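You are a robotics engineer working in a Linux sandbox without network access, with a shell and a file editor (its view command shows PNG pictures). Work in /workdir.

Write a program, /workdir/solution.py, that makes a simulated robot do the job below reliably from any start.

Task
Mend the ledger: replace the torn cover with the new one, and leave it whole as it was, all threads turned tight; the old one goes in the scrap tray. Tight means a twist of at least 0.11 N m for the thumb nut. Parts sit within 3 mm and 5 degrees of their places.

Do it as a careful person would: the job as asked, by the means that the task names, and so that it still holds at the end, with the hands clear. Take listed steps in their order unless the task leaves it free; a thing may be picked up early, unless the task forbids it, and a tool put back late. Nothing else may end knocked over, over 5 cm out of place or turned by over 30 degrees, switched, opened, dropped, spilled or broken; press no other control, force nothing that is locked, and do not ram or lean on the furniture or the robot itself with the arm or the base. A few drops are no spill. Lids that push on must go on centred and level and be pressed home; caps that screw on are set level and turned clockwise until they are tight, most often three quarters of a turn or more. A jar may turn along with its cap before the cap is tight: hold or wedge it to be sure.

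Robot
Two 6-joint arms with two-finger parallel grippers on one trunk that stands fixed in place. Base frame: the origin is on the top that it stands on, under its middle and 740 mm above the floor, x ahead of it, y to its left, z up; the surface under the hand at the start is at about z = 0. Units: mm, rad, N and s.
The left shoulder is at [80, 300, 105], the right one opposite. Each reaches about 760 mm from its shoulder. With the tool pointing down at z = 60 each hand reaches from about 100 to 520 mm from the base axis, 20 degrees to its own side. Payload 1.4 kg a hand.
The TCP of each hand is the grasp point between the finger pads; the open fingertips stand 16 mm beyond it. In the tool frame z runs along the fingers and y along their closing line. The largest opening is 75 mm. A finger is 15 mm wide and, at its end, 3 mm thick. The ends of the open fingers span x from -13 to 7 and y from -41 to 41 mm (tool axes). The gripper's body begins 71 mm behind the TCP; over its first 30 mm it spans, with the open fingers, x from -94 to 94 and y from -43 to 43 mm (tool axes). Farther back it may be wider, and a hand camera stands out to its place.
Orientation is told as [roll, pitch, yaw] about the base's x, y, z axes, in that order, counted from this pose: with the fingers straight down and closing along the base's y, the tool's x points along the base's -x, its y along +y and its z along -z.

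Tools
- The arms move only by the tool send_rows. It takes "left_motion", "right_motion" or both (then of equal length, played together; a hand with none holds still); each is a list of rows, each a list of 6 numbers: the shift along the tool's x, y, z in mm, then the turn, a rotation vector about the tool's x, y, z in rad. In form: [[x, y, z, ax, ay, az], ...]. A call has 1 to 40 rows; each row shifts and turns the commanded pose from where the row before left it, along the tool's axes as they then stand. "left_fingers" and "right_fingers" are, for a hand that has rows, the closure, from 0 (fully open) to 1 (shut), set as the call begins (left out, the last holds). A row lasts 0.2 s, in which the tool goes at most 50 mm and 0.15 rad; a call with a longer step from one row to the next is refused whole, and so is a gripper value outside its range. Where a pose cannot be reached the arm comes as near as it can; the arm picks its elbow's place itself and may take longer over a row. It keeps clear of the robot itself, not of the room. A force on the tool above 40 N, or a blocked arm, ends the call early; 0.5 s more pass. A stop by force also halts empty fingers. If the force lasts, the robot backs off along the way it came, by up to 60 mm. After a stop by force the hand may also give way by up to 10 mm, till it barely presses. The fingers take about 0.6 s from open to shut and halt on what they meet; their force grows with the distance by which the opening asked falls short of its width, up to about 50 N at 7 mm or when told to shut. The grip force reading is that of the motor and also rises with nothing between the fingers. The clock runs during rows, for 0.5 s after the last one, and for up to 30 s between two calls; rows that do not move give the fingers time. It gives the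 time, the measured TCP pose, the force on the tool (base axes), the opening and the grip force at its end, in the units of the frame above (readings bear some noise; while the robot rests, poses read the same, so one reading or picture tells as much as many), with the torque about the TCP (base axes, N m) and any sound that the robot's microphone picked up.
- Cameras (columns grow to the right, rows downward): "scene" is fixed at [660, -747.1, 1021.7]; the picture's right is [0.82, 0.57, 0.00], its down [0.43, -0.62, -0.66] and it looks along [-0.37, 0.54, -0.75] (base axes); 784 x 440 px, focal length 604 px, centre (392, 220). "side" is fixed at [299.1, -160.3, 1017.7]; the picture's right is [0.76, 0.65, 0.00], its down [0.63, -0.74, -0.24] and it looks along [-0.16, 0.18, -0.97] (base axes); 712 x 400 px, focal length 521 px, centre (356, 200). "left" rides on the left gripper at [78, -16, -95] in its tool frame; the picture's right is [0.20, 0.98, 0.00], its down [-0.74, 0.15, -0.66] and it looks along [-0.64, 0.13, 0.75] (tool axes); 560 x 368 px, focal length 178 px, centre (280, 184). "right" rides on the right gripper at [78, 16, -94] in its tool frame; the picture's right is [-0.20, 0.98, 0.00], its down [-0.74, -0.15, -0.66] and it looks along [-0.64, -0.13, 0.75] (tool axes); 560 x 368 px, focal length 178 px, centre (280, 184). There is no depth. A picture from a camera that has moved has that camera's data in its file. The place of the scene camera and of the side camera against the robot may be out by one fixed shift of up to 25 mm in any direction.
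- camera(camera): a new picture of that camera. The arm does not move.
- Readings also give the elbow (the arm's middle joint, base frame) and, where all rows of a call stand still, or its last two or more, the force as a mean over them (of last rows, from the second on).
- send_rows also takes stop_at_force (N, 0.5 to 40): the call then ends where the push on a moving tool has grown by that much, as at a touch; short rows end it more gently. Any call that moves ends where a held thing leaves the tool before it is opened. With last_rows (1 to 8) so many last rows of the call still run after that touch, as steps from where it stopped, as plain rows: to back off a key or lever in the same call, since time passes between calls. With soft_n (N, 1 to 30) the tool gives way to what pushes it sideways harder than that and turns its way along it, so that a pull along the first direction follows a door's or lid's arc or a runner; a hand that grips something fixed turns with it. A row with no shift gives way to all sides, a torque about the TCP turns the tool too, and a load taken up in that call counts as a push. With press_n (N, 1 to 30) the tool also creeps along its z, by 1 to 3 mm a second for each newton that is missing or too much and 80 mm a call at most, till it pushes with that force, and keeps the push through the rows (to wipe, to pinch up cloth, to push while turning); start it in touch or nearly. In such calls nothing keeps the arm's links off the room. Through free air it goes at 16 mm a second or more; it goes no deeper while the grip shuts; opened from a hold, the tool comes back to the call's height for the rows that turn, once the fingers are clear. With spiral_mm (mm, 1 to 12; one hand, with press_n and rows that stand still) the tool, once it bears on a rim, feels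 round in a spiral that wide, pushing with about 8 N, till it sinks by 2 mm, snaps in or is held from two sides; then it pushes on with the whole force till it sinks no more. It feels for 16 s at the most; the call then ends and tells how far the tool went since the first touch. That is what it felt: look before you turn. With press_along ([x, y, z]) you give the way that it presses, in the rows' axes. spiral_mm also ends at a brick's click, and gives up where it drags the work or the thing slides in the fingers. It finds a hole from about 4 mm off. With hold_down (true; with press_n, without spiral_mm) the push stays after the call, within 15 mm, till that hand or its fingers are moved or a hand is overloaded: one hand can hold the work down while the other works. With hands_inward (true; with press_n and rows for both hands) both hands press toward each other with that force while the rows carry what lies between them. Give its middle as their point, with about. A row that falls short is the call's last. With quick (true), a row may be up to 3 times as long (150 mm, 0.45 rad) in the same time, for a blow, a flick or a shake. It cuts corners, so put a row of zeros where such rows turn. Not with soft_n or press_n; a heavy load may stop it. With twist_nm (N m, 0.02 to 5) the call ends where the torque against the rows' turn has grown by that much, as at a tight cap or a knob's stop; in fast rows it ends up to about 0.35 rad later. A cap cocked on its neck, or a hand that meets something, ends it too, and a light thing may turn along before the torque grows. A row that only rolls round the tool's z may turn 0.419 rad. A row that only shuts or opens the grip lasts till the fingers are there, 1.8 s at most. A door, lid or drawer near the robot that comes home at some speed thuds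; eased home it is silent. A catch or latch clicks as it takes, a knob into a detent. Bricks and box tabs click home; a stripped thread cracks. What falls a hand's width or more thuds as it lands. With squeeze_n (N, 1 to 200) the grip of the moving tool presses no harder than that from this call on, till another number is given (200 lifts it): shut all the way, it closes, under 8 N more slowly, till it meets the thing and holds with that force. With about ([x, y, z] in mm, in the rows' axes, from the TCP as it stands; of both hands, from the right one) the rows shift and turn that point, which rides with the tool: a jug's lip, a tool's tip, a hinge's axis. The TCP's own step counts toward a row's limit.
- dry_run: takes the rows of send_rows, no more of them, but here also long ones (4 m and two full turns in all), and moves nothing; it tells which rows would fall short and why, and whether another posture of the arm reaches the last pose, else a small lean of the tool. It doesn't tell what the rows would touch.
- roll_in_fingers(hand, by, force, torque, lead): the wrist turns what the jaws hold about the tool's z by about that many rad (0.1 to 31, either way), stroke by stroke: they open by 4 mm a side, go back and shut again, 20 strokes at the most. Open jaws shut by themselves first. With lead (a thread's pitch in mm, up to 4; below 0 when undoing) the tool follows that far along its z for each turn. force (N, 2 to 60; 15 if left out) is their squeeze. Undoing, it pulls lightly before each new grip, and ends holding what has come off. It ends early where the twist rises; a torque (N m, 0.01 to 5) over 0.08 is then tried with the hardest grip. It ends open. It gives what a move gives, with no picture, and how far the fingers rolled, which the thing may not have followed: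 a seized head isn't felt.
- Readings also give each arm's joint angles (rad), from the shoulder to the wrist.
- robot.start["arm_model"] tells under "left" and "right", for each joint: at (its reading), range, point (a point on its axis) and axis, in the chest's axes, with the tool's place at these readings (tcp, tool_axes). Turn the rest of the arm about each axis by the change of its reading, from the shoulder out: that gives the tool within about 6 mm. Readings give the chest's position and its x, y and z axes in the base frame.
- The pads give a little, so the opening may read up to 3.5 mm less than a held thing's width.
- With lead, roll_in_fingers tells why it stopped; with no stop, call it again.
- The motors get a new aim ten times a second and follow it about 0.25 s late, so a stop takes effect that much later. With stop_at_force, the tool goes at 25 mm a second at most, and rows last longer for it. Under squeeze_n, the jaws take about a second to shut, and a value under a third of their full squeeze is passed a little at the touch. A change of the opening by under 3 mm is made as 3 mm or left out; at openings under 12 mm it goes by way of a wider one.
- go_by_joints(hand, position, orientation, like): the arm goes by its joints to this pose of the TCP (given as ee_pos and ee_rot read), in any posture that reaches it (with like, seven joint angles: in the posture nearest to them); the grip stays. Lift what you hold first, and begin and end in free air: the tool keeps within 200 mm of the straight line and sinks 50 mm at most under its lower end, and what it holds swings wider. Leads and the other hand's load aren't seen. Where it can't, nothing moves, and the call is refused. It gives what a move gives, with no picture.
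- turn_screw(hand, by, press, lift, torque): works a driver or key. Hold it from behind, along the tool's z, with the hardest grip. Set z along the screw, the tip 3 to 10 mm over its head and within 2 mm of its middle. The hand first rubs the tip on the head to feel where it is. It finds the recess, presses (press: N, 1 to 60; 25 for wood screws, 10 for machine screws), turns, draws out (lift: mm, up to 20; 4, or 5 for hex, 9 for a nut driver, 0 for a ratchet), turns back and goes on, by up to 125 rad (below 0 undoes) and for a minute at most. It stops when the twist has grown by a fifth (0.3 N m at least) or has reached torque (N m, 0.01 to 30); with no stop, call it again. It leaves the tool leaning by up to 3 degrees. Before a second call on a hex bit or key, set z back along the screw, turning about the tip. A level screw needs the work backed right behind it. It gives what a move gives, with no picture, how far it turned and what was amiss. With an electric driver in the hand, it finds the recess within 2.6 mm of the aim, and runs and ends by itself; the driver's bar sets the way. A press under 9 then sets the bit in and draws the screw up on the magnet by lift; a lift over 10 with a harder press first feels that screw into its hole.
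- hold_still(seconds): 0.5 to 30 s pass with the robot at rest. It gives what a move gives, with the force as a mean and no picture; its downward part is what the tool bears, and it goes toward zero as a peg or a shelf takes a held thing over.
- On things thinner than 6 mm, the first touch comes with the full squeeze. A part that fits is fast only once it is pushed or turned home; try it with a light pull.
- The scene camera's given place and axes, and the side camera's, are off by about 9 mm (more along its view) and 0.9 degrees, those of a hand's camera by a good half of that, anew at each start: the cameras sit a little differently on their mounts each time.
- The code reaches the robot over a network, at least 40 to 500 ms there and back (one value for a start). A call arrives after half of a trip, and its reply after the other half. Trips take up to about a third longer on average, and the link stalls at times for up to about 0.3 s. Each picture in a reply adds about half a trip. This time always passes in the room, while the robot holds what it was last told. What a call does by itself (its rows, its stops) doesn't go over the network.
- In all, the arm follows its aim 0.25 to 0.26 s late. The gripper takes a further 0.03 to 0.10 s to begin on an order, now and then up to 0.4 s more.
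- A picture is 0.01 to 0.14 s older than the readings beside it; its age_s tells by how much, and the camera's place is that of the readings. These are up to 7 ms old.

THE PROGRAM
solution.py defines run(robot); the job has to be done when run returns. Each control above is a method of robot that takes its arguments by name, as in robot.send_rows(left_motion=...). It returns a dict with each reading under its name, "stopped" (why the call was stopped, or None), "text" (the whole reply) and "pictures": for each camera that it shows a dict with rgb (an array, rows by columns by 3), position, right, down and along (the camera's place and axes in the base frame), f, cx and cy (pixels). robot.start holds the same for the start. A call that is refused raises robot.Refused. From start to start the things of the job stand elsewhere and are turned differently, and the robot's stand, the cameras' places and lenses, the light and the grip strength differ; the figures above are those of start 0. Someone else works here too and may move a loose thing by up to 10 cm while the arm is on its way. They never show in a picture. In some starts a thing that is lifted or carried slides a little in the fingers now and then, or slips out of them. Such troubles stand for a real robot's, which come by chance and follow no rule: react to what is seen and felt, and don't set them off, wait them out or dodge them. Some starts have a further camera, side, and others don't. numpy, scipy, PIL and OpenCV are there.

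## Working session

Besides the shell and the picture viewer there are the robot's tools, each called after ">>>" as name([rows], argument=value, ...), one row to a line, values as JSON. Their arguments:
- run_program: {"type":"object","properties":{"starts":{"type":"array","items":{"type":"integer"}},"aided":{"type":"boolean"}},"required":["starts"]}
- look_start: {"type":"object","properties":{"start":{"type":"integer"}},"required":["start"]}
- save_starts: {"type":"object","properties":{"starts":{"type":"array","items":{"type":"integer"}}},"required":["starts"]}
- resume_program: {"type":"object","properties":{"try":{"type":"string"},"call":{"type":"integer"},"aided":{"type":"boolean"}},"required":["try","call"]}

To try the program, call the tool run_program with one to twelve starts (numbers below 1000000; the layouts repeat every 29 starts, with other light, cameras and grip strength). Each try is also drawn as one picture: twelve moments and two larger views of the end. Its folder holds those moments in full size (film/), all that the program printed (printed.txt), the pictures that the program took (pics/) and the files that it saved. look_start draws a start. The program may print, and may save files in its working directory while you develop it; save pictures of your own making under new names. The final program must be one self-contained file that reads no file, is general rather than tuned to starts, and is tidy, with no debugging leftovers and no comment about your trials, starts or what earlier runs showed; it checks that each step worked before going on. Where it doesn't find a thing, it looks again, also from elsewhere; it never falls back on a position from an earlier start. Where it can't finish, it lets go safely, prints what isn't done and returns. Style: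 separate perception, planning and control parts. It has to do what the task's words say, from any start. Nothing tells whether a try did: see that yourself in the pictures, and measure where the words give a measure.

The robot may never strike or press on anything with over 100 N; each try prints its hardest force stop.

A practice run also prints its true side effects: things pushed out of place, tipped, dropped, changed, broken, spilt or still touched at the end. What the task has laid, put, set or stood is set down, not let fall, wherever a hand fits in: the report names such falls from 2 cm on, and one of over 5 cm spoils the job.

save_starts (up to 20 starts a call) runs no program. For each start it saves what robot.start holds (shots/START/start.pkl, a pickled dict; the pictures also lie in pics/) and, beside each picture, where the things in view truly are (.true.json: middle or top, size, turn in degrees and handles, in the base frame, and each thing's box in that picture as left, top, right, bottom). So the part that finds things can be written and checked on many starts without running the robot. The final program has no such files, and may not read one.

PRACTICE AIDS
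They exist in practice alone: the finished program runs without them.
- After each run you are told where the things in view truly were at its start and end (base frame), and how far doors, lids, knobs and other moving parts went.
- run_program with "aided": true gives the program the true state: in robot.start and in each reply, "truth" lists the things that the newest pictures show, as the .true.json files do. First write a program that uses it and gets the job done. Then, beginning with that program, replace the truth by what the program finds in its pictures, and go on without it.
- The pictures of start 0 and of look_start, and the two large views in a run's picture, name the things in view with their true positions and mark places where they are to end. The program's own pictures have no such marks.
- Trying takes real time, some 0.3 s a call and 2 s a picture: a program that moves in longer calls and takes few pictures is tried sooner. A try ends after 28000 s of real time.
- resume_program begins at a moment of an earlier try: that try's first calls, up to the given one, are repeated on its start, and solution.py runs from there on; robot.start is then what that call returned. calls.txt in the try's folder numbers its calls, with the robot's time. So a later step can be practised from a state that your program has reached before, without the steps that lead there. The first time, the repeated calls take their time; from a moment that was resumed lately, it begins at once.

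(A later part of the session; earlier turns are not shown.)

```bash
cd /workdir && cat src/g_world.py; cat dev/debug.py; cat dev/lib.py; cat dev/show.py
```

```text
# =====================================================================================
# Perception, fourth part: keeping track of the things
# =====================================================================================

class View(Picture):
    """A hand camera's picture, placed by the joint angles at which it was taken."""

    def __init__(self, data, side, angles, opening, calibration):
        super().__init__(data)
        self.side, self.angles, self.calibration = side, angles, calibration
        self.place()
        for body in hand_bodies(opening):
            self.hide(apply(inverse(calibration.mount(side)), body))

    def place(self):
        self.pose = self.calibration.tool(self.side, self.angles) @ self.calibration.mount(self.side)

    def masked(self, bodies):
        """A copy of the view, placed anew, with these bodies masked as well."""
        self.place()
        view = copy.copy(self)
        view.hidden = self.hidden.copy()
        for body in bodies:
            view.hide(apply(inverse(view.pose), body), grow=1)
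        return view


class World:
    """What is known of the table and of the things on it."""

    def __init__(self, calibration):
        self.calibration = calibration
        self.torn, self.new = make_cover(torn=True), make_cover(torn=False)
        self.ledger, self.tray = make_ledger(), make_tray()
        self.nuts = [make_nut() for _ in POSTS]
        self.plan = Plan(5.0)
        self.robot_solids = robot_solids([chain.foot for chain in calibration.chains.values()])
        self.green = np.zeros(self.plan.shape, bool)
        self.lain = ndimage.binary_dilation(sum(map(self.plan.footprint, self.robot_solids)), iterations=7)
        self.nut_heights = [NUT_SEAT, NUT_SEAT]     # at each post; None while it has no nut
        self.note_on_ledger(self.torn)

    @property
    def cover(self):
        """The cover that sits on the posts."""
        return self.new if self.new.on_ledger else self.torn

    def post_place(self, post):
        return apply(self.ledger.pose, POSTS[post])

    def is_scrapped(self):
        """Whether the torn cover lies flat within the tray's walls."""
        if self.torn.pose is None or self.torn.astray or abs(self.torn.level - TRAY_FLOOR) > 1:
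            return False
        corners = np.vstack(self.torn.boxes(inverse(self.tray.pose) @ self.torn.pose))
        return bool((np.abs(corners[:, :2]) < TRAY_HALF + 3).all())

    def note_on_ledger(self, cover):
        dress_cover(cover, self.nut_heights)
        cover.level, cover.astray = PAGES_HEIGHT, False

    def note_nut(self, post, height):
        self.nut_heights[post] = height
        self.note_on_ledger(self.cover)

    def note_fall(self, thing):
        """Books a thing that left the hand as lying on whatever is under it."""
        heights = self.terrain(thing).heights[self.plan.cells(apply(thing.pose, thing.underside()))]
        thing.level = min(float(np.median(heights)), NUT_SEAT)
        thing.pose = flattened(thing.pose, thing.level)

    def placed(self):
        things = [self.torn, self.new, self.ledger, self.tray] + self.nuts
        return [thing for thing in things if thing.pose is not None]

    def solids(self, *without):
        return [box for thing in self.placed() if thing not in without for box in thing.boxes(thing.pose)]

    def note_table(self, view):
        view.place()
        self.green |= self.plan.tinted(view, 0.0, ["green"])[0] > 0

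    def terrain(self, *without):
        """The terrain without these things. Once the table is mapped, what lies on it adds to the map."""
        for thing in self.placed() if self.green.any() else []:
            if not thing.astray:
                self.lain |= ndimage.binary_dilation(self.plan.footprint(np.vstack(thing.boxes(thing.pose))))
        return Terrain(self.plan, self.green, self.lain, self.robot_solids + self.solids(*without))

    def sight(self, view, thing, loaded=False):
        """Finds the thing in the view, where it was or wherever its colour shows, and notes its pose.

        A loaded arm sags more than the calibration knows, so nothing is learnt from its views.
        """
        view = view.masked(self.in_the_way(thing))
        best = self.fit_nut(view, thing) if thing in self.nuts else self.best_fit(view, thing, loaded)
        if best is None:
            return False
        is_clear = best.matched > 60 and best.share > 0.85 and best.is_firm and best.range < 440
        if is_clear and thing in (self.torn, self.new) and not (loaded or thing.astray):
            self.learn(view, thing, best)
        pose = view.pose @ best.pose
        thing.pose = pose if thing.astray else flattened(pose, thing.level)
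        if thing.on_ledger:
            self.ledger.pose = flattened(pose, 0)
        return True

    def best_fit(self, view, thing, loaded=False):
        def merit(fit):
            """A fit counts less if the thing would have turned round or gone far."""
            pose = view.pose @ fit.pose
            was = pose if thing.pose is None else thing.pose
            is_turned, is_far = pose[:3, 0] @ was[:3, 0] < 0, distance(pose, was) > 130
            return fit.merit * (0.85 if is_turned else 1.0) * (0.4 if is_far else 1.0)

        fits = [] if thing.pose is None else [self.fit(view, thing, thing.pose, 3, loaded)]
        if fits and self.bears_out(fits[0], view, thing):
            return fits[0]
        changes = [flat_pose(0, 0, 0, turn) @ shift(x) for turn in (0, np.pi) for x in (0, -20)]
        if thing in self.nuts:
            changes = [flat_pose(0, 0, 0, k * np.pi / 6) for k in range(6 if thing.is_on_side else 1)]
        if thing is self.tray:
            changes = [shift(x, y) for x in (-14, 0, 14) for y in (-14, 0, 14)]
        fits += [self.fit(view, thing, place @ change, 15, loaded)
                 for place in rough_places(view, thing, thing.level) for change in changes]
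        return max((fit for fit in fits if self.is_credible(fit, view, thing)), key=merit, default=None)

    def fit_nut(self, view, nut):
        """The best fit of a nut, which also tells which way up it lies; or None."""
        was = copy.copy(nut)
        for is_on_side in (True, False) if nut.astray or nut.is_on_side else (False,):
            dress_nut(nut, is_on_side)
            fit = self.best_fit(view, nut)
            if fit is None:
                continue
            if not is_on_side:
                is_top_shown = view.shows(apply(fit.pose, box_corners((-3, -3, 12), (3, 3, 14)))).all()
                nut.is_upright = not shows_hole(view, fit.pose) if is_top_shown else was.is_upright
            elif self.is_turned_round(view, nut, fit):
                fit.pose = fit.pose @ flat_pose(0, 0, 0, np.pi)
            return fit
        vars(nut).update(vars(was))
        return None

    def is_turned_round(self, view, nut, fit):
        """Whether the x of a lying nut's fit points away from its hole: as seen, or else as known."""
        centre = fit.pose @ shift(z=NUT_RADIUS)
        eye = inverse(centre)[:3, 3]
        if abs(eye[0]) < 0.35 * np.linalg.norm(eye):
            return nut.pose is not None and (view.pose @ centre)[:3, 0] @ nut.pose[:3, 0] < 0
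        facing_up = centre @ make_pose(turn=(0, np.sign(eye[0]) * np.pi / 2, 0)) @ shift(z=-NUT_HEIGHT / 2)
        return shows_hole(view, facing_up) != (eye[0] > 0)

    def fit(self, view, thing, guess, leeway, loaded):
        doubt = self.calibration.doubt(view.side, view.angles, guess)
        spread = 1.5 * doubt + (leeway, leeway, 0, 0, 0, leeway / 100)
        if loaded:
            spread += (0, 0, 1.0, 0.003, 0.003, 0)
        if thing.astray:
            slant = 0 if thing in self.nuts else 0.15
            spread += (leeway, leeway, 20, slant, slant, 0)
        stage = 0 if spread[:3].max() > 7 else 1
        fit = fit_outline(thing.outline, view, inverse(view.pose) @ guess, spread, stage)
        if thing.astray and thing in self.nuts:
            fit.pose = inverse(view.pose) @ self.grounded(thing, view.pose @ fit.pose, view.pose[:3, 3])
        return fit

    def grounded(self, nut, pose, eye):
        """The pose of a fallen nut, moved along the line of sight onto what it lies on, if that is near."""
        solids, sight = self.solids(nut), apply(pose, (0, 0, nut.face)) - eye
        levels = [0] + [box[:, 2].max() for box in solids]
        for rise in sorted(np.subtract(levels, pose[2, 3]), key=abs):
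            moved = shift(*sight * rise / sight[2]) @ pose
            under = [box[:, 2].max() for box in solids if side_gaps(box, moved[:3, 3]) < 0]
            if abs(rise) < 12 and abs(max(under, default=0) - moved[2, 3]) < 0.5:
                return moved
        return pose

    def in_the_way(self, thing):
        """The corners of those solids of other things that stand higher than this one lies."""
        return [box for box in self.solids(thing) if box[:, 2].max() > thing.level + thing.face + 1]

    def is_hidden(self, view, thing):
        """Whether other things leave too little of this one in view to find it."""
        view = view.masked(self.in_the_way(thing))
        edges = thing.outline.seen_from(view, inverse(view.pose) @ thing.pose)
        return len(edges.points) < 1.2 * thing.least_edges

    def bears_out(self, fit, view, thing):
        """Whether a fit leaves no doubt that the thing is where it was."""
        if fit.share > 0.9 and self.is_credible(fit, view, thing):
            return True
        is_ample = fit.share > 0.86 and fit.matched > 0.7 * thing.least_edges
        is_near = distance(view.pose @ fit.pose, thing.pose) < 5
        return is_ample and is_near and not (thing.astray and thing.is_on_side)

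    def is_credible(self, fit, view, thing):
        """It takes most of the edges, and a place that is neither in the air nor another thing's."""
        pose = view.pose @ fit.pose
        least_share = 0.65 if thing.astray and fit.matched > 80 else 0.8
        if fit.matched < thing.least_edges or fit.share < least_share or fit.range > 490 or not fit.is_firm:
            return False
        is_grounded = not thing.astray or -8 < pose[2, 3] < POST_HEIGHT + 8
        return is_grounded and not self.is_taken(pose, thing)

    def is_taken(self, pose, thing):
        """Whether another thing leaves this one no room at this pose."""
        def is_rival(other):
            is_beside = abs(other.level - thing.level) < 1 and not (thing.astray or other.astray)
            return other is not thing and (is_beside or thing in self.nuts and other in self.nuts)

        return any(distance(pose, other.pose) < 0.85 * (thing.half.min() + other.half.min())
                   for other in filter(is_rival, self.placed()))

    def learn(self, view, cover, fit):
        """Hands a sighting to the calibration; a cover that has moved becomes a new landmark."""
        seen = view.pose @ fit.pose
        if cover.landmark is not None:
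            miss = twist_of(inverse(self.calibration.landmarks[cover.landmark]) @ seen)
            limit = 4 * self.calibration.doubt(view.side, view.angles, seen) + 2
            if (np.abs(miss[:2]) > limit[:2]).any() or abs(miss[5]) > 0.15:
                cover.landmark = None
        if cover.landmark is None:
            cover.landmark = self.calibration.new_landmark(flattened(seen, cover.level))
        self.calibration.add(view.side, view.angles, fit, cover.landmark)
        view.place()

    def sight_held(self, view, thing, hold):
        """The pose in the tool's axes of a thing that is in the hand, or None; it is then masked."""
        mount, seen = self.calibration.mount(view.side), None
        outline, least_share = thing.outline, 0.62
        spreads = [(2, 4, 3, 0.04, 0.04, 0.01), (6, 12, 20, 0.15, 0.25, 0.02)]
        if thing in self.nuts:
            outline, least_share = held_nut_outline(), 0.74
            spreads = [] if thing.is_on_side else [(1, 0.3, 2.5, 1e-3, 0.05, 1e-3)]
        for stage, spread in zip((1, 0), spreads):
            fit = fit_outline(outline, view, inverse(mount) @ hold, spread, stage)
            if fit.share > least_share and fit.matched > 0.7 * thing.least_edges:
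                seen = hold = mount @ fit.pose
                break
        for box in thing.boxes(inverse(mount) @ hold):
            view.hide(box, grow=3)
        return seen

    def sight_nut_on_post(self, view, post):
        """The height of the underside of the nut on this post, or None if none is seen there."""
        view.place()
        fits = [fit_outline(nut_outline(), view,
                            inverse(view.pose) @ shift(*self.post_place(post)[:2], height),
                            (0.5, 0.5, 4, 0.004, 0.004, 1e-3), 1) for height in (NUT_SEAT, NUT_FREE)]
        fit = max(fits, key=lambda fit: fit.merit)
        return (view.pose @ fit.pose)[2, 3] if fit.share > 0.7 and fit.matched > 7 else None


# ---- development only ----
import functools,pickle,traceback,sys,time
class Logger:
    def __init__(s,robot): s.r=robot;s.start=robot.start;s.Refused=robot.Refused;s.log=[('start',{},robot.start)];s.truth=robot.start.get('truth');s.t=0
    def __getattr__(s,name):
        def f(**k):
            r=getattr(s.r,name)(**k);s.log.append((name,k,r));s.truth=r.get('truth',s.truth);s.t=r.get('time',s.t);return r
        return f
def tilt_of(pose): return float(np.arccos(min(1.0,abs(pose[2,2]))))
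OUT=[];LOG=[None]
def say(*a): OUT.append(f'{len(LOG[0].log)-1:3d} '+' '.join(str(x) for x in a))
def P(T): return 'None' if T is None else '(%.1f %.1f %.1f y%.1f t%.1f)'%(*T[:3,3],np.degrees(yaw_of(T) if T[2,2]>0 else tool_yaw(T)),np.degrees(tilt_of(T)))
def TW(e): return '[%.1f %.1f %.1f | %.1f %.1f %.1f]'%(*e[:3],*np.degrees(e[3:]))
def tru(name): return ' '.join('<%g %g %g y%g t%g>'%(*t['centre'][:2],t['foot_top_z'][0],t['yaw'],t['tilt']) for t in (LOG[0].truth or []) if name in t['name'])
def wrapm(cls,name,after,before=None):
    old=getattr(cls,name)
    @functools.wraps(old)
    def new(*a,**k):
        if before: before(*a,**k)
        r=old(*a,**k)
        if after: after(r,*a,**k)
        return r
    setattr(cls,name,new)
FITS=[]
ALL=[]
_fo=fit_outline
def fit_outline(o,p,g,sp,st=0):
    f=_fo(o,p,g,sp,st);FITS.append(f)
    ALL.append(dict(call=getattr(p,'call',-1),edges=dict(vars(o.edges)),blocks=o.blocks,guess=g,spread=sp,stage=st,pose=f.pose,matched=f.matched,share=f.share,hidden=np.packbits(p.hidden),cam=p.pose.copy()));return f
wrapm(Arm,'view',lambda v,a:setattr(v,'call',len(LOG[0].log)-1))
wrapm(World,'sight',lambda r,w,v,t,loaded=False:say('sight',v.side[0],t.name,r,'SIDE' if t.is_on_side else '' if t.is_upright else 'HOLE',P(t.pose) if r else '',' '.join('%d/%.2f'%(f.matched,f.share) for f in FITS),tru(t.name) if r else ''),lambda *a,**k:FITS.clear())
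wrapm(World,'sight_held',lambda r,w,v,t,h:say('held',t.name,None if r is None else TW(twist_of(inverse(h)@r)),tru(t.name)))
wrapm(World,'sight_nut_on_post',lambda r,w,v,p:say('nut on post',r and '%.1f'%r,'exp',w.nut_heights[p] and '%.1f'%w.nut_heights[p],tru('nut')))
def _send(r,a,c,**k):
    a.reply=LOG[0].log[-1][2]
    o={x:y for x,y in k.items() if x in('opening','stop_at_force','twist_nm','press_n','spiral_mm') and y is not None}
    e=twist_of(inverse(a.command)@a.read)
    if (o and not k.get('quick')) or r or VERBOSE or (k.get('rest')==3): say('  send',a.side[0],o,P(a.pose),'lag',TW(e),'F',a.force,'M',a.moment,'w',a.opening,'STOP '+str(a.reply['stopped'])[11:75] if r else '')
    x=[l for l in a.reply['text'].split('\n') if not l.startswith(('left','right','chest','time','stopped'))]
    if x: say('   text',' / '.join(x)[:300])
VERBOSE=False
wrapm(Arm,'send',_send)
wrapm(NutTurner,'comes_up',lambda r,t:say('comes_up',r,P(t.arm.pose),t.arm.force,tru('nut')))
wrapm(NutTurner,'wind_up',lambda r,t:say('twist',r,[x[2]['left_moment'][2] for x in LOG[0].log[-14:] if 'left_moment' in x[2]],t.frictions and np.median(t.frictions),'h %.2f'%t.height,tru('nut'),tru('ledger')))
wrapm(Arm,'settle',lambda r,a,p,*x,**k:say('  settled',TW(a.miss(p))))
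wrapm(Arm,'reset_command',None,lambda a:say('  reset',TW(twist_of(inverse(a.command)@a.read))))
for n in[n for n in vars(Job) if not n.startswith('_') and n not in('next_step','mend','turner_at','confirm','left_undone') and callable(getattr(Job,n))]+['find','close_in','carry','set_down','survey','put_aside','clear_hands']:
    wrapm(Job if n in vars(Job) else Hands,n,None,lambda s,*a,n=n,**k:say('==',n,'t=%.0f'%LOG[0].t,*[getattr(x,'name',getattr(x,'side',x)) for x in a if isinstance(x,(int,str,Thing,Arm))]))
_pcm=plan_cover_move
def plan_cover_move(*a):
    t=time.time();m=_pcm(*a);say('plan',m and (m.side,'%.0f'%np.degrees(tool_yaw(m.grip)),P(m.goal),m.is_last),'%.1fs'%(time.time()-t));return m
_run=run;_ti=Trouble.__init__
def _tinit(s,*a): _ti(s,*a);say('!! trouble',*a)
Trouble.__init__=_tinit
JOBS=[];wrapm(Hands,'__init__',lambda r,s,*a:JOBS.append(s))
import copy,glob,os
RESUME=None
SNAP={}
def THINGS(w): return [w.torn,w.new,w.ledger,w.tray]+w.nuts
def snapshot(job):
    w=job.world
    return copy.deepcopy(dict(call=len(LOG[0].log)-1+OFFSET[0],cal={k:v for k,v in vars(job.calibration).items() if k!='chains'},table=w.green,lain=w.lain,heights=w.nut_heights,
        things=[{k:getattr(t,k) for k in('level','pose','landmark','on_ledger','astray','is_upright','is_on_side','refuge')} for t in THINGS(w)],
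        arms={h:{k:v for k,v in vars(a).items() if k not in('robot','calibration','chain','reach','held','reply','world')} for h,a in job.arms.items()},
        job={k:v for k,v in vars(job).items() if isinstance(v,(bool,int,float,set,tuple))}))
def restore(job,S):
    w=job.world;vars(job.calibration).update(S['cal']);w.green=S['table'];w.lain=S.get('lain',w.lain);vars(job).update(S['job']);w.nut_heights=S.get('heights',[None,None])
    for h,a in job.arms.items(): vars(a).update(S['arms'][h])
    for t,d in zip(THINGS(w),S['things']): vars(t).update(d)
    for c in(w.torn,w.new): dress_cover(c,w.nut_heights if c.on_ledger else None)
    for n in w.nuts: dress_nut(n,n.is_on_side)
OFFSET=[0];_next=Job.next_step;K=[0];STOP=[None];HOOK=[None]
class Enough(BaseException): pass
def next_step(job):
    if RESUME and K[0]==0:
        S=pickle.load(open(glob.glob(f'/workdir/runs/{RESUME[0]}/snap.pkl')[0],'rb'));S=[s for s in S.values() if s['call']==RESUME[1]][-1];restore(job,S);OFFSET[0]=S['call'];K[0]=1
        if HOOK[0]: HOOK[0](job)
    call=len(LOG[0].log)-1+OFFSET[0];st=_next(job)
    if call not in SNAP:
        SNAP[call]=snapshot(job);say('STEP',st and st[0].__name__,'at call',call);pickle.dump(SNAP,open('snap.pkl','wb'))
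    if STOP[0] and st and STOP[0](job,st): return None
    return st
Job.next_step=next_step
def run(robot):
    np.set_printoptions(suppress=True,precision=2,linewidth=200)
    robot=LOG[0]=Logger(robot);t0=time.time()
    global RESUME
    if isinstance(RESUME,list):
        def gap(c):
            S=pickle.load(open(f'/workdir/runs/{c[0]}/snap.pkl','rb'))[c[1]];return sum(distance(S['arms'][h]['read'],read_pose(robot.start,h)) for h in('left','right'))
        RESUME=min(RESUME,key=gap);print(RESUME)
    if RESUME: OFFSET[0]=RESUME[1];robot.start=pickle.load(open(glob.glob(f'/workdir/runs/{RESUME[0]}/log.pkl')[0],'rb'))[0][2];robot.log[0]=('start',{},robot.start)
    try: _run(robot)
    except Enough: pass
    except Exception: OUT.append(''.join(l+'\n' for l in traceback.format_exc().split('\n') if 'File' in l and 'in new' not in l or l[:1] not in ' '));print(traceback.format_exc()[-200:])
    finally:
        open('trace.txt','w').write('\n'.join(OUT)+'\n')
        for n,k,r in robot.log:
            for p in r.get('pictures',{}).values(): p['rgb']=np.asarray(p['rgb'],np.uint8)
        pickle.dump(robot.log,open('log.pkl','wb'));pickle.dump(ALL,open('fits.pkl','wb'))
        if JOBS:
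            w=JOBS[0].world;np.save('table.npy',w.green);print('calls',len(robot.log),'sim %.0f'%robot.t,'real %.0f'%(time.time()-t0),'troubles',sum('!!' in l for l in OUT))
import sys,pickle,glob,json,time
sys.path.insert(0,'/workdir/dev')
for f in sorted(glob.glob('/workdir/src/*.py')): exec(compile(open(f).read(),f,'exec'))
from mont import mont
np.set_printoptions(suppress=True,precision=2,linewidth=200)
def rp(reply,side):
    pose=np.eye(4);pose[:3,:3]=Rotation.from_euler('xyz',reply[side+'_ee_rot']).as_matrix();pose[:3,3]=reply[side+'_ee_pos'];return pose@POINT_DOWN
def misses(o,pic,X):
    e=o.seen_from(pic,X);n,pl,s=edge_candidates(pic,e,X,3);m=pl-(pic.project(apply(X,e.points))*n).sum(1)[:,None]
    b=np.minimum(s,.3)*np.exp(-.5*(m/.7)**2);b/=b.sum(1,keepdims=True)+.03
    return e,n,(b*m).sum(1)/(b.sum(1)+1e-9),b.sum(1)
def draw(o,pic,X,S=2,gamma=.8,crop=None):
    im=cv2.resize((255*(np.clip(pic.rgb,0,255)/255)**gamma).astype(np.uint8)[:,:,::-1].copy(),None,fx=S,fy=S,interpolation=cv2.INTER_CUBIC)
    if len(o.seen_from(pic,X).points):
        e,n,m,w=misses(o,pic,X)
        for p,w in zip(pic.project(apply(X,e.points)),w): cv2.circle(im,tuple(int(v) for v in((p+.5)*S-.5)*8),10,(0,255,0) if w>.4 else (0,0,255),-1,cv2.LINE_AA,3)
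    cs,_=cv2.findContours(cv2.resize(pic.hidden,None,fx=S,fy=S,interpolation=0),1,1);cv2.drawContours(im,cs,-1,(255,0,255),1)
    if crop: im=im[int(crop[1]*S):int(crop[3]*S),int(crop[0]*S):int(crop[2]*S)]
    return im
def true_pose(t): return flat_pose(t['centre'][0],t['centre'][1],t['foot_top_z'][0],np.radians(t['yaw']))
def load(run): return pickle.load(open(glob.glob(f'/workdir/runs/{run}*/log.pkl')[0],'rb'))
def angles_of(chain,r,h): return chain.solve(read_pose(r,h),np.array(r[h+'_joint angles'])[Chain.JOINTS])
def start_cal(st):
    ch={h:Chain(st,h) for h in('left','right')};cal=Calibration(st,ch)
    for h in ch:
        f=fit_outline(fingers_outline(h),Picture(st['pictures'][h]),inverse(cal.mount(h)),[4.5,2.7,4.5]+[.005]*3);cal.add(h,None,f)
    return ch,cal
def hand_pic(cal,d,last,h):
    p=Picture(d);q=angles_of(cal.chains[h],last,h);p.pose=cal.tool(h,q)@cal.mount(h)
    for b in hand_bodies(last[h+'_gripper_width']): p.hide(apply(inverse(cal.mount(h)),b))
    return p,q
BACKLASH=np.radians([.12,.03,0.001,0.001,.045,.05])
def walk(L):
    """Yields (index, hand, picture data, last reading, angles less slack, reply) for hand pictures."""
    ch={h:Chain(L[0][2],h) for h in('left','right')};sl={h:np.zeros(6) for h in ch};q={}
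    for i,(name,k,r) in enumerate(L):
        if 'left_ee_pos' in r:
            last=r
            for h in ch:
                n=angles_of(ch[h],r,h);sl[h]=np.clip(sl[h]+n-q.get(h,n),-BACKLASH,BACKLASH);q[h]=n
        if name=='camera' and k['camera'] in ch: h=k['camera'];yield i,h,r['pictures'][h],last,q[h]-sl[h],r
def hand_pic(cal,d,last,h,q):
    p=Picture(d);p.pose=cal.tool(h,q)@cal.mount(h)
    for b in hand_bodies(last[h+'_gripper_width']): p.hide(apply(inverse(cal.mount(h)),b))
    return p
def job_at(run,call=None):
    """A Job-like object restored from a snapshot."""
    import types
    d=glob.glob(f'/workdir/runs/{run}')[0];S=pickle.load(open(d+'/snap.pkl','rb'));s=S[call] if call is not None else S[max(S)]
    st=pickle.load(open(d+'/log.pkl','rb'))[0][2]
    j=Job(types.SimpleNamespace(start=st));w=j.world;vars(j.calibration).update(s['cal']);w.green=s['table'];w.lain|=s['lain'];w.nut_heights=s['heights'];vars(j).update(s['job'])
    for h,a in j.arms.items(): vars(a).update(s['arms'][h])
    for t,v in zip([w.torn,w.new,w.ledger,w.tray]+w.nuts,s['things']): vars(t).update(v)
    for c in(w.torn,w.new): dress_cover(c,w.nut_heights if c.on_ledger else None)
    for n in w.nuts: dress_nut(n,n.is_on_side)
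    return j
def P(T): return 'None' if T is None else '(%.1f %.1f %.1f y%.1f)'%(*T[:3,3],np.degrees(yaw_of(T) if T[2,2]>0 else tool_yaw(T)))
def tilt_of(pose): return float(np.arccos(min(1.0,abs(pose[2,2]))))
"""show.py DIR call[:k] ... draws the fits made on those calls (best, or k-th)."""
from lib import *
def fits_of(d):
    d=glob.glob(f'/workdir/runs/{d}*')[0] if d!='rp' else '/workdir/dev/rp'
    return pickle.load(open(d+'/log.pkl','rb')),pickle.load(open(d+'/fits.pkl','rb'))
def rebuild(L,f):
    p=Picture(list(L[f['call']][2]['pictures'].values())[0]);p.hidden=np.unpackbits(f['hidden']).reshape(p.hidden.shape);p.pose=f['cam']
    o=Outline();o.pieces=[0]*len(f['edges']['points']);o.blocks=f['blocks'];o.__dict__['edges']=Edges(**f['edges']);return o,p
if __name__=='__main__':
    L,F=fits_of(sys.argv[1]);ims=[];lab=[];zoom=float(os.environ.get('Z',1)) if (os:=__import__('os')) else 1
    for a in sys.argv[2:]:
        c,*k=a.split(':');fs=[f for f in F if f['call']==int(c)]
        if not fs: im=np.asarray(list(L[int(c)][2]['pictures'].values())[0]['rgb'])[:,:,::-1].copy();ims.append(im[:250] if im.shape[1]==560 else cv2.resize(im,(445,250)));lab.append(a);continue
        f=fs[int(k[0])] if k else max(fs,key=lambda f:f['matched']*f['share']);o,p=rebuild(L,f)
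        crop=(0,0,560,250) if zoom==1 else (280-280/zoom,max(0,120-125/zoom),280+280/zoom,max(0,120-125/zoom)+250/zoom)
        ims.append(draw(o,p,f['pose'],zoom*1.0,.9,crop));lab.append(f"{a} {f['matched']}/{f['share']:.2f}")
    mont(ims,'/workdir/view/m.png',3 if len(ims)>4 else 2,1,lab)
```

```bash
cd /workdir && cat src/c_things.py; cat src/d_edges.py
```

```text
# =====================================================================================
# What the things look like. Each has its origin under its middle. A cover and the ledger
# have x toward the spine.
# =====================================================================================

BOOK_HALF = np.array([82.5, 112.5])     # the ledger's and the covers'
BOARD_HEIGHT = 3.0
BAR_EDGE, BAR_HEIGHT = 56.0, 12.0       # the stiff bar along a cover's spine
BAR_MIDDLE = (BAR_EDGE + BOOK_HALF[0]) / 2
POSTS = np.array([[69.3, 70.0, 0.0], [69.3, -70.0, 0.0]])
PAGES_HEIGHT, POST_HEIGHT = 27.0, 46.0
HOLE_RADIUS = 3.6
NUT_RADIUS, NUT_HEIGHT = 12.0, 13.0
NUT_SEAT = PAGES_HEIGHT + BAR_HEIGHT    # the height of a tight nut's underside
NUT_FREE = POST_HEIGHT - 1              # that of a nut at the top of its thread
THREAD_LEAD = 1 / (2 * np.pi)           # mm a rad
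TRAY_HALF, TRAY_HEIGHT, TRAY_FLOOR = np.array([102.5, 132.5]), 28.0, 4.0
FINGER_REACH = 16.0                     # from the TCP to the fingertips
FULL_OPENING = 75.0
PLATE_HALF, PLATE_HEIGHT = np.array([36.0, 100.0]), 4.0     # the plate that an arm stands on

GREEN, BLUE, SLATE = np.array([[85, 110, 80], [60, 85, 140], [70, 75, 105]], float)
BROWN, UMBER = np.array([[125, 85, 58], [105, 72, 60]], float)
BRASS, PAPER = np.array([[215, 170, 80], [215, 205, 180]], float)
GOLDEN = np.array([1, 0.1, -1])         # how brass differs from all that may be behind it

# Each tint's chroma, and how far a pixel may differ: in hue, or, for the greys, in chroma.
TINTS = {"green": ((-0.13, -0.22), 0.5), "blue": ((-0.25, 0.43), 0.35), "brown": ((0.34, -0.36), 0.3),
         "brass": ((0.24, -0.68), 0.22), "grey": ((0.04, -0.05), 0.09), "white": ((0.03, -0.07), 0.12)}


@dataclass(eq=False)
class Thing:
    """A thing of the job: how it is told in a picture, its solid parts, and where it is."""
    name: str
    outline: "Outline"
    tint: str                   # the colour of its face
    half: np.ndarray            # half the size of its face
    face: float                 # the height of its face
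    solids: list                # boxes, each as its lowest and highest corner
    least_edges: int            # a sighting has to match so many
    level: float = 0.0          # the height of what it lies on
    pose: np.ndarray = None     # None while it is not found, is covered or is in a hand
    refuge: np.ndarray = None   # where a cover can be put back if it does not get to its goal
    landmark: int = None
    on_ledger: bool = False     # a cover that sits on the posts
    astray: bool = False        # it has fallen, and may lie at any height and slant
    is_upright: bool = True     # a nut with its hole downward
    is_on_side: bool = False    # a nut that lies with its hole toward its x

    def boxes(self, pose):
        """The corners of each of its solids when it has this pose."""
        return [apply(pose, box_corners(*solid)) for solid in self.solids]

    def underside(self):
        counts = np.ceil(self.half / 8).astype(int) + 1
        return np.array([(x, y, 0) for x in np.linspace(-1, 1, counts[0]) * self.half[0]
                         for y in np.linspace(-1, 1, counts[1]) * self.half[1]])


def make_cover(torn):
    name, tint = ("torn cover", "brown") if torn else ("new cover", "blue")
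    cover = Thing(name, None, tint, BOOK_HALF, BOARD_HEIGHT, [], 40)
    dress_cover(cover)
    return cover


def dress_cover(cover, nut_heights=None):
    """Gives the cover the looks that it has by itself, or on the posts with nuts at these heights."""
    x, y = BOOK_HALF
    cover.on_ledger = nut_heights is not None
    cover.outline = cover_outline(cover.tint == "brown", cover.on_ledger)
    cover.solids = [((-x, -y, 0), (x, y, BOARD_HEIGHT)), ((BAR_EDGE, -y, 0), (x, y, BAR_HEIGHT))]
    for index, post in enumerate(POSTS):
        if not cover.on_ledger:
            cover.outline.ring(post + (0, 0, BAR_HEIGHT), HOLE_RADIUS, -SLATE, count=10)
        elif nut_heights[index] is None:
            cover.solids.append((post - (4, 4, 0), post + (4, 4, POST_HEIGHT - PAGES_HEIGHT)))
        else:
            r, top = NUT_RADIUS, nut_heights[index] + NUT_HEIGHT - PAGES_HEIGHT
            cover.solids.append((post - (r, r, 0), post + (r, r, top)))
            draw_nut(cover.outline, post + (0, 0, top - NUT_HEIGHT), 16)
            cover.outline.blocks.append((post - (r - 1, r - 1, 0), post + (r - 1, r - 1, top - 1)))


def make_ledger():
    x, y = BOOK_HALF
    posts = [(post - (4, 4, 0), post + (4, 4, POST_HEIGHT)) for post in POSTS]
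    return Thing("ledger", ledger_outline(), "white", BOOK_HALF - 3, PAGES_HEIGHT,
                 [((-x, -y, 0), (x, y, PAGES_HEIGHT))] + posts, 20)


def make_nut():
    nut = Thing("thumb nut", None, "brass", np.full(2, NUT_RADIUS - 2), 0.0, [], 0)
    dress_nut(nut, is_on_side=False)
    return nut


def dress_nut(nut, is_on_side):
    """Gives the nut the looks that it has on one of its faces, or on its side."""
    r = NUT_RADIUS
    nut.is_on_side, nut.is_upright = is_on_side, nut.is_upright and not is_on_side
    nut.outline = nut_band_outline() if is_on_side else nut_outline()
    nut.face, nut.least_edges = (1.5 * r, 18) if is_on_side else (NUT_HEIGHT, 10)
    nut.solids = [((-r, -r, 0), (r, r, 2 * r if is_on_side else NUT_HEIGHT))]


def make_tray():
    (x, y), wall, z = TRAY_HALF, 4.0, TRAY_HEIGHT
    solids = [((-x, -y, 0), (x, y, TRAY_FLOOR)), ((-x, -y, 0), (wall - x, y, z)),
              ((x - wall, -y, 0), (x, y, z)), ((-x, -y, 0), (x, wall - y, z)),
              ((-x, y - wall, 0), (x, y, z))]
    return Thing("scrap tray", tray_outline(), "grey", TRAY_HALF, z / 2, solids, 24)


def robot_solids(feet):
    """The corners of the robot's parts that stand on the table, up to where a carried thing may meet them."""
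    column = box_corners((-42, -42, 0), (42, 42, 75))
    plate = box_corners((*-PLATE_HALF, 0), (*PLATE_HALF, PLATE_HEIGHT))
    return [column] + [foot + solid for foot in feet for solid in (plate, column)]


def box_corners(low, high):
    return np.array(list(itertools.product(*zip(low, high))), float)


def side_gaps(corners, points):
    """How far each point is beside the box that has these corners; below 0 if it is over or under it."""
    sides = (corners[[4, 2]] - corners[0])[:, :2]
    lengths = np.linalg.norm(sides, axis=1)
    return (np.abs((points - corners.mean(0))[..., :2] @ sides.T) / lengths - lengths / 2).max(-1)


def cover_outline(torn, on_ledger):
    """A cover's gilt border, its label, its rim and its bar, and the pages under a torn corner."""
    face, bar = (BROWN, UMBER) if torn else (BLUE, SLATE)
    (x, y), z, top = BOOK_HALF, BOARD_HEIGHT, BAR_HEIGHT
    outline = Outline()
    fore, back, side, shaded = -74.0, 47.5, 103.2, 0.75 * GREEN
    border = dict(contrast=BRASS - face, ridge=True)
    outline.line((fore, -18 if torn else 3 - side, z), (fore, side - 3, z), (1, 0, 0), **border)
    outline.line((back, 3 - side, z), (back, side - 3, z), (-1, 0, 0), **border)
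    outline.line((fore + 3, side, z), (back - 3, side, z), (0, -1, 0), **border)
    outline.line((-6 if torn else fore + 3, -side, z), (back - 3, -side, z), (0, 1, 0), **border)
    for way, label_end in ((1, -55.25), (-1, 28.75)):
        outline.line((-53, 9.4 * way, z), (27, 9.4 * way, z), (0, -way, 0), PAPER - face)
        outline.line((label_end, -7, z), (label_end, 7, z), (way, 0, 0), PAPER - face, step=4)
        far_side = dict(inward=(0, -way, 0), facing=(0, -way, 0))
        corner = -8.0 if torn and way < 0 else 2 - x
        outline.line((corner, y * way, z), (BAR_EDGE - 2, y * way, z), contrast=face - shaded, **far_side)
        outline.line((BAR_EDGE + 3, y * way, top), (x - 3, y * way, top), contrast=bar - shaded,
                     **far_side)
    outline.line((-x, -16 if torn else 2 - y, z), (-x, y - 2, z), (1, 0, 0), face - shaded, facing=(1, 0, 0))
    if torn and on_ledger:
        outline.line((-x, 2 - y, z), (-x, -24, z), (1, 0, 0), PAPER - GREEN, facing=(1, 0, 0))
        outline.line((2 - x, -y, z), (-16, -y, z), (0, 1, 0), PAPER - GREEN, facing=(0, 1, 0))
    outline.line((x, 2 - y, top), (x, y - 2, top), (-1, 0, 0), bar - shaded, facing=(-1, 0, 0))
    outline.line((BAR_EDGE, 2 - y, top), (BAR_EDGE, y - 2, top), (1, 0, 0), bar, facing=(-1, 0, 0))
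    outline.blocks.append(((BAR_EDGE, -y, 0), (x, y, top)))
    return outline


def ledger_outline():
    """The ledger without its front cover: the top page and the posts."""
    fore, back, side, z = -79.9, 81.3, 108.8, PAGES_HEIGHT
    outline = Outline()
    for way, x in ((1, fore), (-1, back)):
        outline.line((x, 2 - side, z), (x, side - 2, z), (way, 0, 0), PAPER - GREEN)
        outline.line((fore + 2, side * way, z), (back - 2, side * way, z), (0, -way, 0), PAPER - GREEN)
    radius, contrast = 2.65, GOLDEN - (0, 0.3, 0)
    for post in POSTS:
        outline.flanks(post + (0, 0, z + 2), post + (0, 0, z + 17), radius, contrast, count=5)
        outline.ring(post + (0, 0, POST_HEIGHT - 1), radius, contrast, half=-1)
    return outline


def nut_outline():
    outline = Outline()
    draw_nut(outline, np.zeros(3), 24)
    return outline


def held_nut_outline():
    """With the rim of its underside as well, a close look tells how a nut leans."""
    outline = nut_outline()
    outline.ring(np.array([0, 0, 0.4]), NUT_RADIUS + 0.1, GOLDEN, 24, half=1)
    return outline


def nut_band_outline():
    """The bright, knurled band of a nut that lies on its side."""
    outline, centre = Outline(), np.array([0, 0, NUT_RADIUS])
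    half = np.array([NUT_HEIGHT / 2 - 0.2, 0, 0])
    for angle, way in itertools.product(np.arange(20) * np.pi / 10, (1, -1)):
        outward = np.roll(heading(angle), 1)
        outline.add(centre + (NUT_RADIUS + 0.2) * outward + way * half, np.cross((2.4, 0, 0), outward),
                    -way * half, BRASS - GREEN, facing=outward)
    outline.flanks(centre - 0.8 * half, centre + 0.8 * half, NUT_RADIUS + 0.2, BRASS - GREEN, count=3)
    return outline


def draw_nut(outline, foot, count):
    """The rim of a nut's top: brighter than its own side, and more golden than anything behind it."""
    for half, contrast in ((1, BRASS - GREEN), (-1, GOLDEN)):
        outline.ring(foot + (0, 0, NUT_HEIGHT - 0.7), NUT_RADIUS + 0.1, contrast, count, half)


def tray_outline():
    """The outer edge of the tray's rim, where it stands out from the table by being less green."""
    (x, y), z = TRAY_HALF - 0.3, TRAY_HEIGHT - 0.5
    outline = Outline()
    for way in (1, -1):
        for start, end, inward in (((x * way, 12 - y, z), (x * way, y - 12, z), (-way, 0, 0)),
                                   ((12 - x, y * way, z), (x - 12, y * way, z), (0, -way, 0))):
            outline.line(start, end, inward, (1, -1.85, 1), facing=np.add(inward, (0, 0, -0.1)))
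    return outline


def fingers_outline(side):
    """The open fingers as the hand's own camera sees them, in the tool's axes."""
    z = np.array([11.55, 3.55, -4.45, -12.45, -24.45, -38.45])
    front = np.array([5.9, 6.1, 6.4, 6.9, 8.0, 8.7])
    nearer = ([-12.1, -19.15, -23.45, -27.6, -33.9, -41.5], [41.15, 42.45, 43.7, 44.75, 48.6, 53.85])
    farther = ([-10.7, -17.75, -23.55, -29.15, -37.7, -47.8], [40.95, 42.2, 43.3, 44.2, 47.75, 52.75])
    dark = dict(contrast=(-1, -1, -1), facing=(1, 0, -1))
    outline = Outline()
    for way, (rear, outer) in zip((-1, 1) if side == "left" else (1, -1), (nearer, farther)):
        inner_edge = np.c_[rear, np.full(6, 38.5 * way), z]
        outer_edge = np.c_[front, np.multiply(outer, way), z]
        for edge, inward in ((inner_edge, (1, way, 0)), (outer_edge, (-1, -way, 0))):
            for start, end in zip(edge, edge[1:]):
                outline.line(start, end, inward, step=np.linalg.norm(end - start) / 3, **dark)
        outline.add((6.85, 39.3 * way, 13.55), (0, 1.5, 0), (0, 0, -1), **dark)
    return outline


def hand_bodies(opening):
    """Convex bodies that cover the fingers and the gripper, in the tool's axes."""
    sections = (((8, 16), (-13, 16), 3.5), ((8, -12), (-31, -12), 7.5), ((11, -40), (-50, -40), 18),
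                ((15, -68), (-66, -68), 33))
    bodies = [box_corners((-94, -47, -120), (24, 47, -62))]
    for way, pair in itertools.product((1, -1), zip(sections, sections[1:])):
        bodies.append(np.array([(x, way * (opening / 2 + y), z) for front, rear, thick in pair
                                for (x, z), y in ((front, 0), (front, thick), (rear, 0))]))
    return bodies


def hand_points(opening):
    """The points of the fingers and of the gripper's body that may meet something below."""
    body = list(itertools.product(np.linspace(-94, 94, 9), (-43, 0, 43), [-68]))
    return np.vstack(hand_bodies(opening)[1:] + [body])


def pitched_hand_points(opening):
    """The same for a pitched hand, whose body comes so low that it may meet a thin wall."""
    body = list(itertools.product(np.linspace(-94, 94, 39), np.linspace(-43, 43, 19), [-68]))
    back = list(itertools.product((-94, 100), np.linspace(-50, 50, 21), (-120, -100)))
    fingers = np.vstack(hand_bodies(opening)[1:])
    return np.vstack([fingers[fingers[:, 2] < 0], body, back])


# =====================================================================================
# Perception, first part: fitting the outline of a thing to a picture
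# =====================================================================================

class Picture:
    """A picture, its lens, its camera's pose and a mask of what is known to be in the way."""

    def __init__(self, data):
        self.rgb = np.asarray(data["rgb"], np.float32)
        self.focal = data["f"]
        self.centre = np.array([data["cx"], data["cy"]]) - 0.5
        axes = np.array([data["right"], data["down"], data["along"]]).T
        self.pose = make_pose(data["position"], Rotation.from_matrix(axes).as_rotvec())
        self.hidden = np.zeros(self.rgb.shape[:2], np.uint8)

    @cached_property
    def chroma(self):
        """The logarithms of red and of blue over green, less the cast that shows on the table."""
        light = np.log(cv2.blur(self.rgb, (2, 2)) + 8)
        chroma = light[..., [0, 2]] - light[..., [1]]
        table = chroma[np.linalg.norm(chroma - TINTS["green"][0], axis=2) < 0.13]
        if len(table) > 2000:
            chroma -= np.median(table, axis=0) - TINTS["green"][0]
        return chroma

    def project(self, points):
        """Pixels of points that are given in the camera's axes."""
        return self.focal * points[..., :2] / np.maximum(points[..., 2:], 1e-3) + self.centre

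    def sample(self, pixels):
        pixels = pixels.astype(np.float32)
        return cv2.remap(self.rgb, pixels[..., 0], pixels[..., 1], cv2.INTER_CUBIC,
                         borderMode=cv2.BORDER_REPLICATE)

    def shows(self, points):
        """Which of these points, in the camera's axes, lie in the open part of the picture."""
        pixels = self.project(points)
        size = np.array(self.hidden.shape[::-1])
        inside = (points[..., 2] > 20) & ((pixels > 3) & (pixels < size - 4)).all(-1)
        cells = np.clip(pixels, 0, size - 1).astype(int)
        return inside & (self.hidden[cells[..., 1], cells[..., 0]] == 0)

    def hide(self, points, grow=2):
        """Masks the convex body round these points, which are given in the camera's axes."""
        points = points[points[:, 2] > 10]
        if len(points) >= 3:
            hull = cv2.convexHull(np.clip(self.project(points), -4000, 4000).astype(np.int32))
            cv2.fillConvexPoly(self.hidden, hull, 1)
            cv2.polylines(self.hidden, [hull], True, 1, 2 * grow + 1)


@dataclass
class Edges:
    """Short pieces of edge in a thing's own axes."""
    points: np.ndarray
    along: np.ndarray       # each piece from end to end
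    inward: np.ndarray      # toward the side that has the stated contrast
    contrast: np.ndarray    # the colour of that side less the other's
    ridge: np.ndarray       # thin lines rather than steps
    facing: np.ndarray      # a piece is seen only from this side
    radius: np.ndarray      # not 0: the flank of a cylinder round the piece

    def __getitem__(self, which):
        return Edges(*(values[which] for values in vars(self).values()))


class Outline:
    """The edges of a thing, and the solid blocks of it that may hide some of them."""

    def __init__(self):
        self.pieces, self.blocks = [], []

    def add(self, point, along, inward, contrast, ridge=False, facing=(0, 0, 1), radius=0.0):
        contrast = np.asarray(contrast, float)
        self.pieces.append((point, along, inward, contrast / np.linalg.norm(contrast), ridge,
                            facing, radius))

    def line(self, start, end, inward, contrast, step=7.0, **kind):
        start, end = np.array(start, float), np.array(end, float)
        count = max(1, round(np.linalg.norm(end - start) / step))
        for k in range(count):
            self.add(start + (end - start) * (k + 0.5) / count, (end - start) / count, inward,
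                     contrast, **kind)

    def ring(self, centre, radius, contrast, count=16, half=0):
        """A level circle: all of it, or just its half near the eye (1) or far from it (-1)."""
        for angle in np.arange(count) * 2 * np.pi / count:
            self.add(centre + radius * heading(angle), heading(angle + np.pi / 2) * radius * 0.2,
                     -heading(angle), contrast,
                     facing=half * (heading(angle) - (0, 0, 0.15)) if half else (0, 0, 1))

    def flanks(self, start, end, radius, contrast, count):
        """Both sides of a cylinder round this line, wherever they show."""
        for side, k in itertools.product((-1, 1), range(count)):
            self.add(start + (end - start) * (k + 0.5) / count, (end - start) / count, (0, 0, 0), contrast,
                     radius=side * radius)

    @cached_property
    def edges(self):
        return Edges(*(np.array(values, float) for values in zip(*self.pieces)))

    def seen_from(self, picture, pose):
        """The edges that show when the thing has this pose in the camera's axes."""
        eye = inverse(pose)[:3, 3]
        edges = self.edges[np.arange(len(self.pieces))]
        across = np.cross(edges.along, eye - edges.points)
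        across /= np.linalg.norm(across, axis=1, keepdims=True) + 1e-9
        edges.points += across * edges.radius[:, None]
        edges.inward -= across * np.sign(edges.radius)[:, None]
        sight = eye - edges.points + 1e-9
        keep = (sight * edges.facing).sum(1) > 0.02 * np.linalg.norm(sight, axis=1)
        for low, high in self.blocks:
            first = (np.array(low) + 0.3 - edges.points) / sight
            second = (np.array(high) - 0.3 - edges.points) / sight
            enter, leave = np.minimum(first, second).max(1), np.maximum(first, second).min(1)
            keep &= (leave <= enter) | (enter <= 0)
        return edges[keep & picture.shows(apply(pose, edges.points))]


@dataclass
class Fit:
    pose: np.ndarray        # of the thing in the camera's axes, held toward the guess
    free_pose: np.ndarray   # the same by the picture alone
    weight: np.ndarray      # the picture's information on a twist in the thing's axes
    matched: int
    share: float            # of the edges in view, those that were found

    @property
    def is_firm(self):
        """Whether edges were found in enough directions to fix the thing's place."""
        firmness = np.linalg.eigvalsh(self.weight[:2, :2])
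        return self.matched * firmness[0] > 2 * firmness.sum()

    @property
    def range(self):
        return np.linalg.norm(self.pose[:3, 3])

    @property
    def merit(self):
        return self.matched * self.share ** 2


def edge_candidates(picture, edges, pose, reach):
    """Across each edge: its normal in the picture, and the three best places with their strengths."""
    def pixels(points):
        return picture.project(apply(pose, points))

    middle = pixels(edges.points)
    along = pixels(edges.points + edges.along / 2) - pixels(edges.points - edges.along / 2)
    normals = along[:, ::-1] * [1, -1]
    normals /= np.linalg.norm(normals, axis=1, keepdims=True) + 1e-9
    inward = pixels(edges.points + edges.inward * 0.1) - middle
    normals *= np.where((inward * normals).sum(1) < 0, -1, 1)[:, None]

    offsets = np.arange(-reach - 4, reach + 4.01, 0.5)
    grid = (middle[:, None, None] + offsets[None, :, None, None] * normals[:, None, None]
            + np.linspace(-0.4, 0.4, 5)[None, None, :, None] * along[:, None, None])
    colours = picture.sample(grid.reshape(len(middle), -1, 2)).reshape(*grid.shape[:3], 3).mean(2)
    signal = np.einsum("nlc,nc->nl", colours, edges.contrast)
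    response = np.where(edges.ridge[:, None] > 0,
                        -8 * ndimage.gaussian_filter1d(signal, 2.0, axis=1, order=2),
                        4 * ndimage.gaussian_filter1d(signal, 1.5, axis=1, order=1))
    response /= ndimage.uniform_filter1d(colours.mean(2), 13, axis=1) + 25

    inner = response[:, 8:-8]
    peaks = np.where((inner > response[:, 7:-9]) & (inner >= response[:, 9:-7]) & (inner > 0.04),
                     inner, 0)
    best = np.argsort(-peaks, axis=1)[:, :3]
    strength = np.take_along_axis(peaks, best, 1)
    before, at, after = (np.take_along_axis(response, best + 8 + k, 1) for k in (-1, 0, 1))
    fine = 0.25 * (before - after) / np.minimum(before - 2 * at + after, -1e-9) * (strength > 0)
    return normals, (middle * normals).sum(1)[:, None] + offsets[best + 8] + fine, strength


def edge_slopes(picture, points, normals, pose):
    """How each edge moves across itself with a twist in the thing's axes."""
    seen = apply(pose, points)
    depth = np.maximum(seen[:, 2:], 1.0)
    slope = np.c_[normals / depth, -(normals * seen[:, :2]).sum(1, keepdims=True) / depth ** 2]
    slope = picture.focal * slope @ pose[:3, :3]
    return np.c_[slope, np.cross(points, slope)]


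def shows_hole(picture, nut):
    """Whether the top face of a nut that has this pose in the camera's axes is dark near its middle."""
    points = [[radius * heading(k * np.pi / 6) + (0, 0, NUT_HEIGHT) for k in range(12)]
              for radius in (0.5, 2, 3.2, 8)]
    *middle, around = picture.sample(picture.project(apply(nut, points))).sum(-1)
    return bool(np.percentile(middle, 5) < 0.58 * np.percentile(around, 20))


FIT_STAGES = ((30, (14, 9, 6, 4, 3)), (10, (4, 3, 2)), (4, (1.5, 1.0, 0.7)), (3, (0.7, 0.6, 0.6)))


def fit_outline(outline, picture, guess, spread, first_stage=0):
    """Draws the outline onto the picture's edges, with ever less tolerance for a miss.

    The guess is in the camera's axes; spread tells how far it may be off, as a twist.
    """
    pose, prior = guess.copy(), np.diag(np.asarray(spread, float) ** -2)
    for reach, tolerances in FIT_STAGES[first_stage:]:
        edges = outline.seen_from(picture, pose)
        if len(edges.points) < 4:
            return Fit(guess, guess, np.zeros((6, 6)), 0, 0.0)
        normals, places, strength = edge_candidates(picture, edges, pose, reach)
        for tolerance in np.repeat(tolerances, 3):
            now = (picture.project(apply(pose, edges.points)) * normals).sum(1)
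            misses = places - now[:, None]
            belief = np.minimum(strength, 0.3) * np.exp(-0.5 * (misses / tolerance) ** 2)
            belief /= belief.sum(1, keepdims=True) + 0.03
            slopes = edge_slopes(picture, edges.points, normals, pose)
            weight = (slopes.T * belief.sum(1)) @ slopes / tolerance ** 2
            pull = slopes.T @ (belief * misses).sum(1) / tolerance ** 2
            step = np.linalg.solve(weight + prior, pull - prior @ twist_of(inverse(guess) @ pose))
            last, pose = pose, pose @ make_pose(step[:3], step[3:])
    free = np.linalg.solve(weight + np.diag([1e-3] * 3 + [50.0] * 3), pull)
    found = belief.sum(1) > 0.4
    return Fit(pose, last @ make_pose(free[:3], free[3:]), weight, int(found.sum()), found.mean())
```

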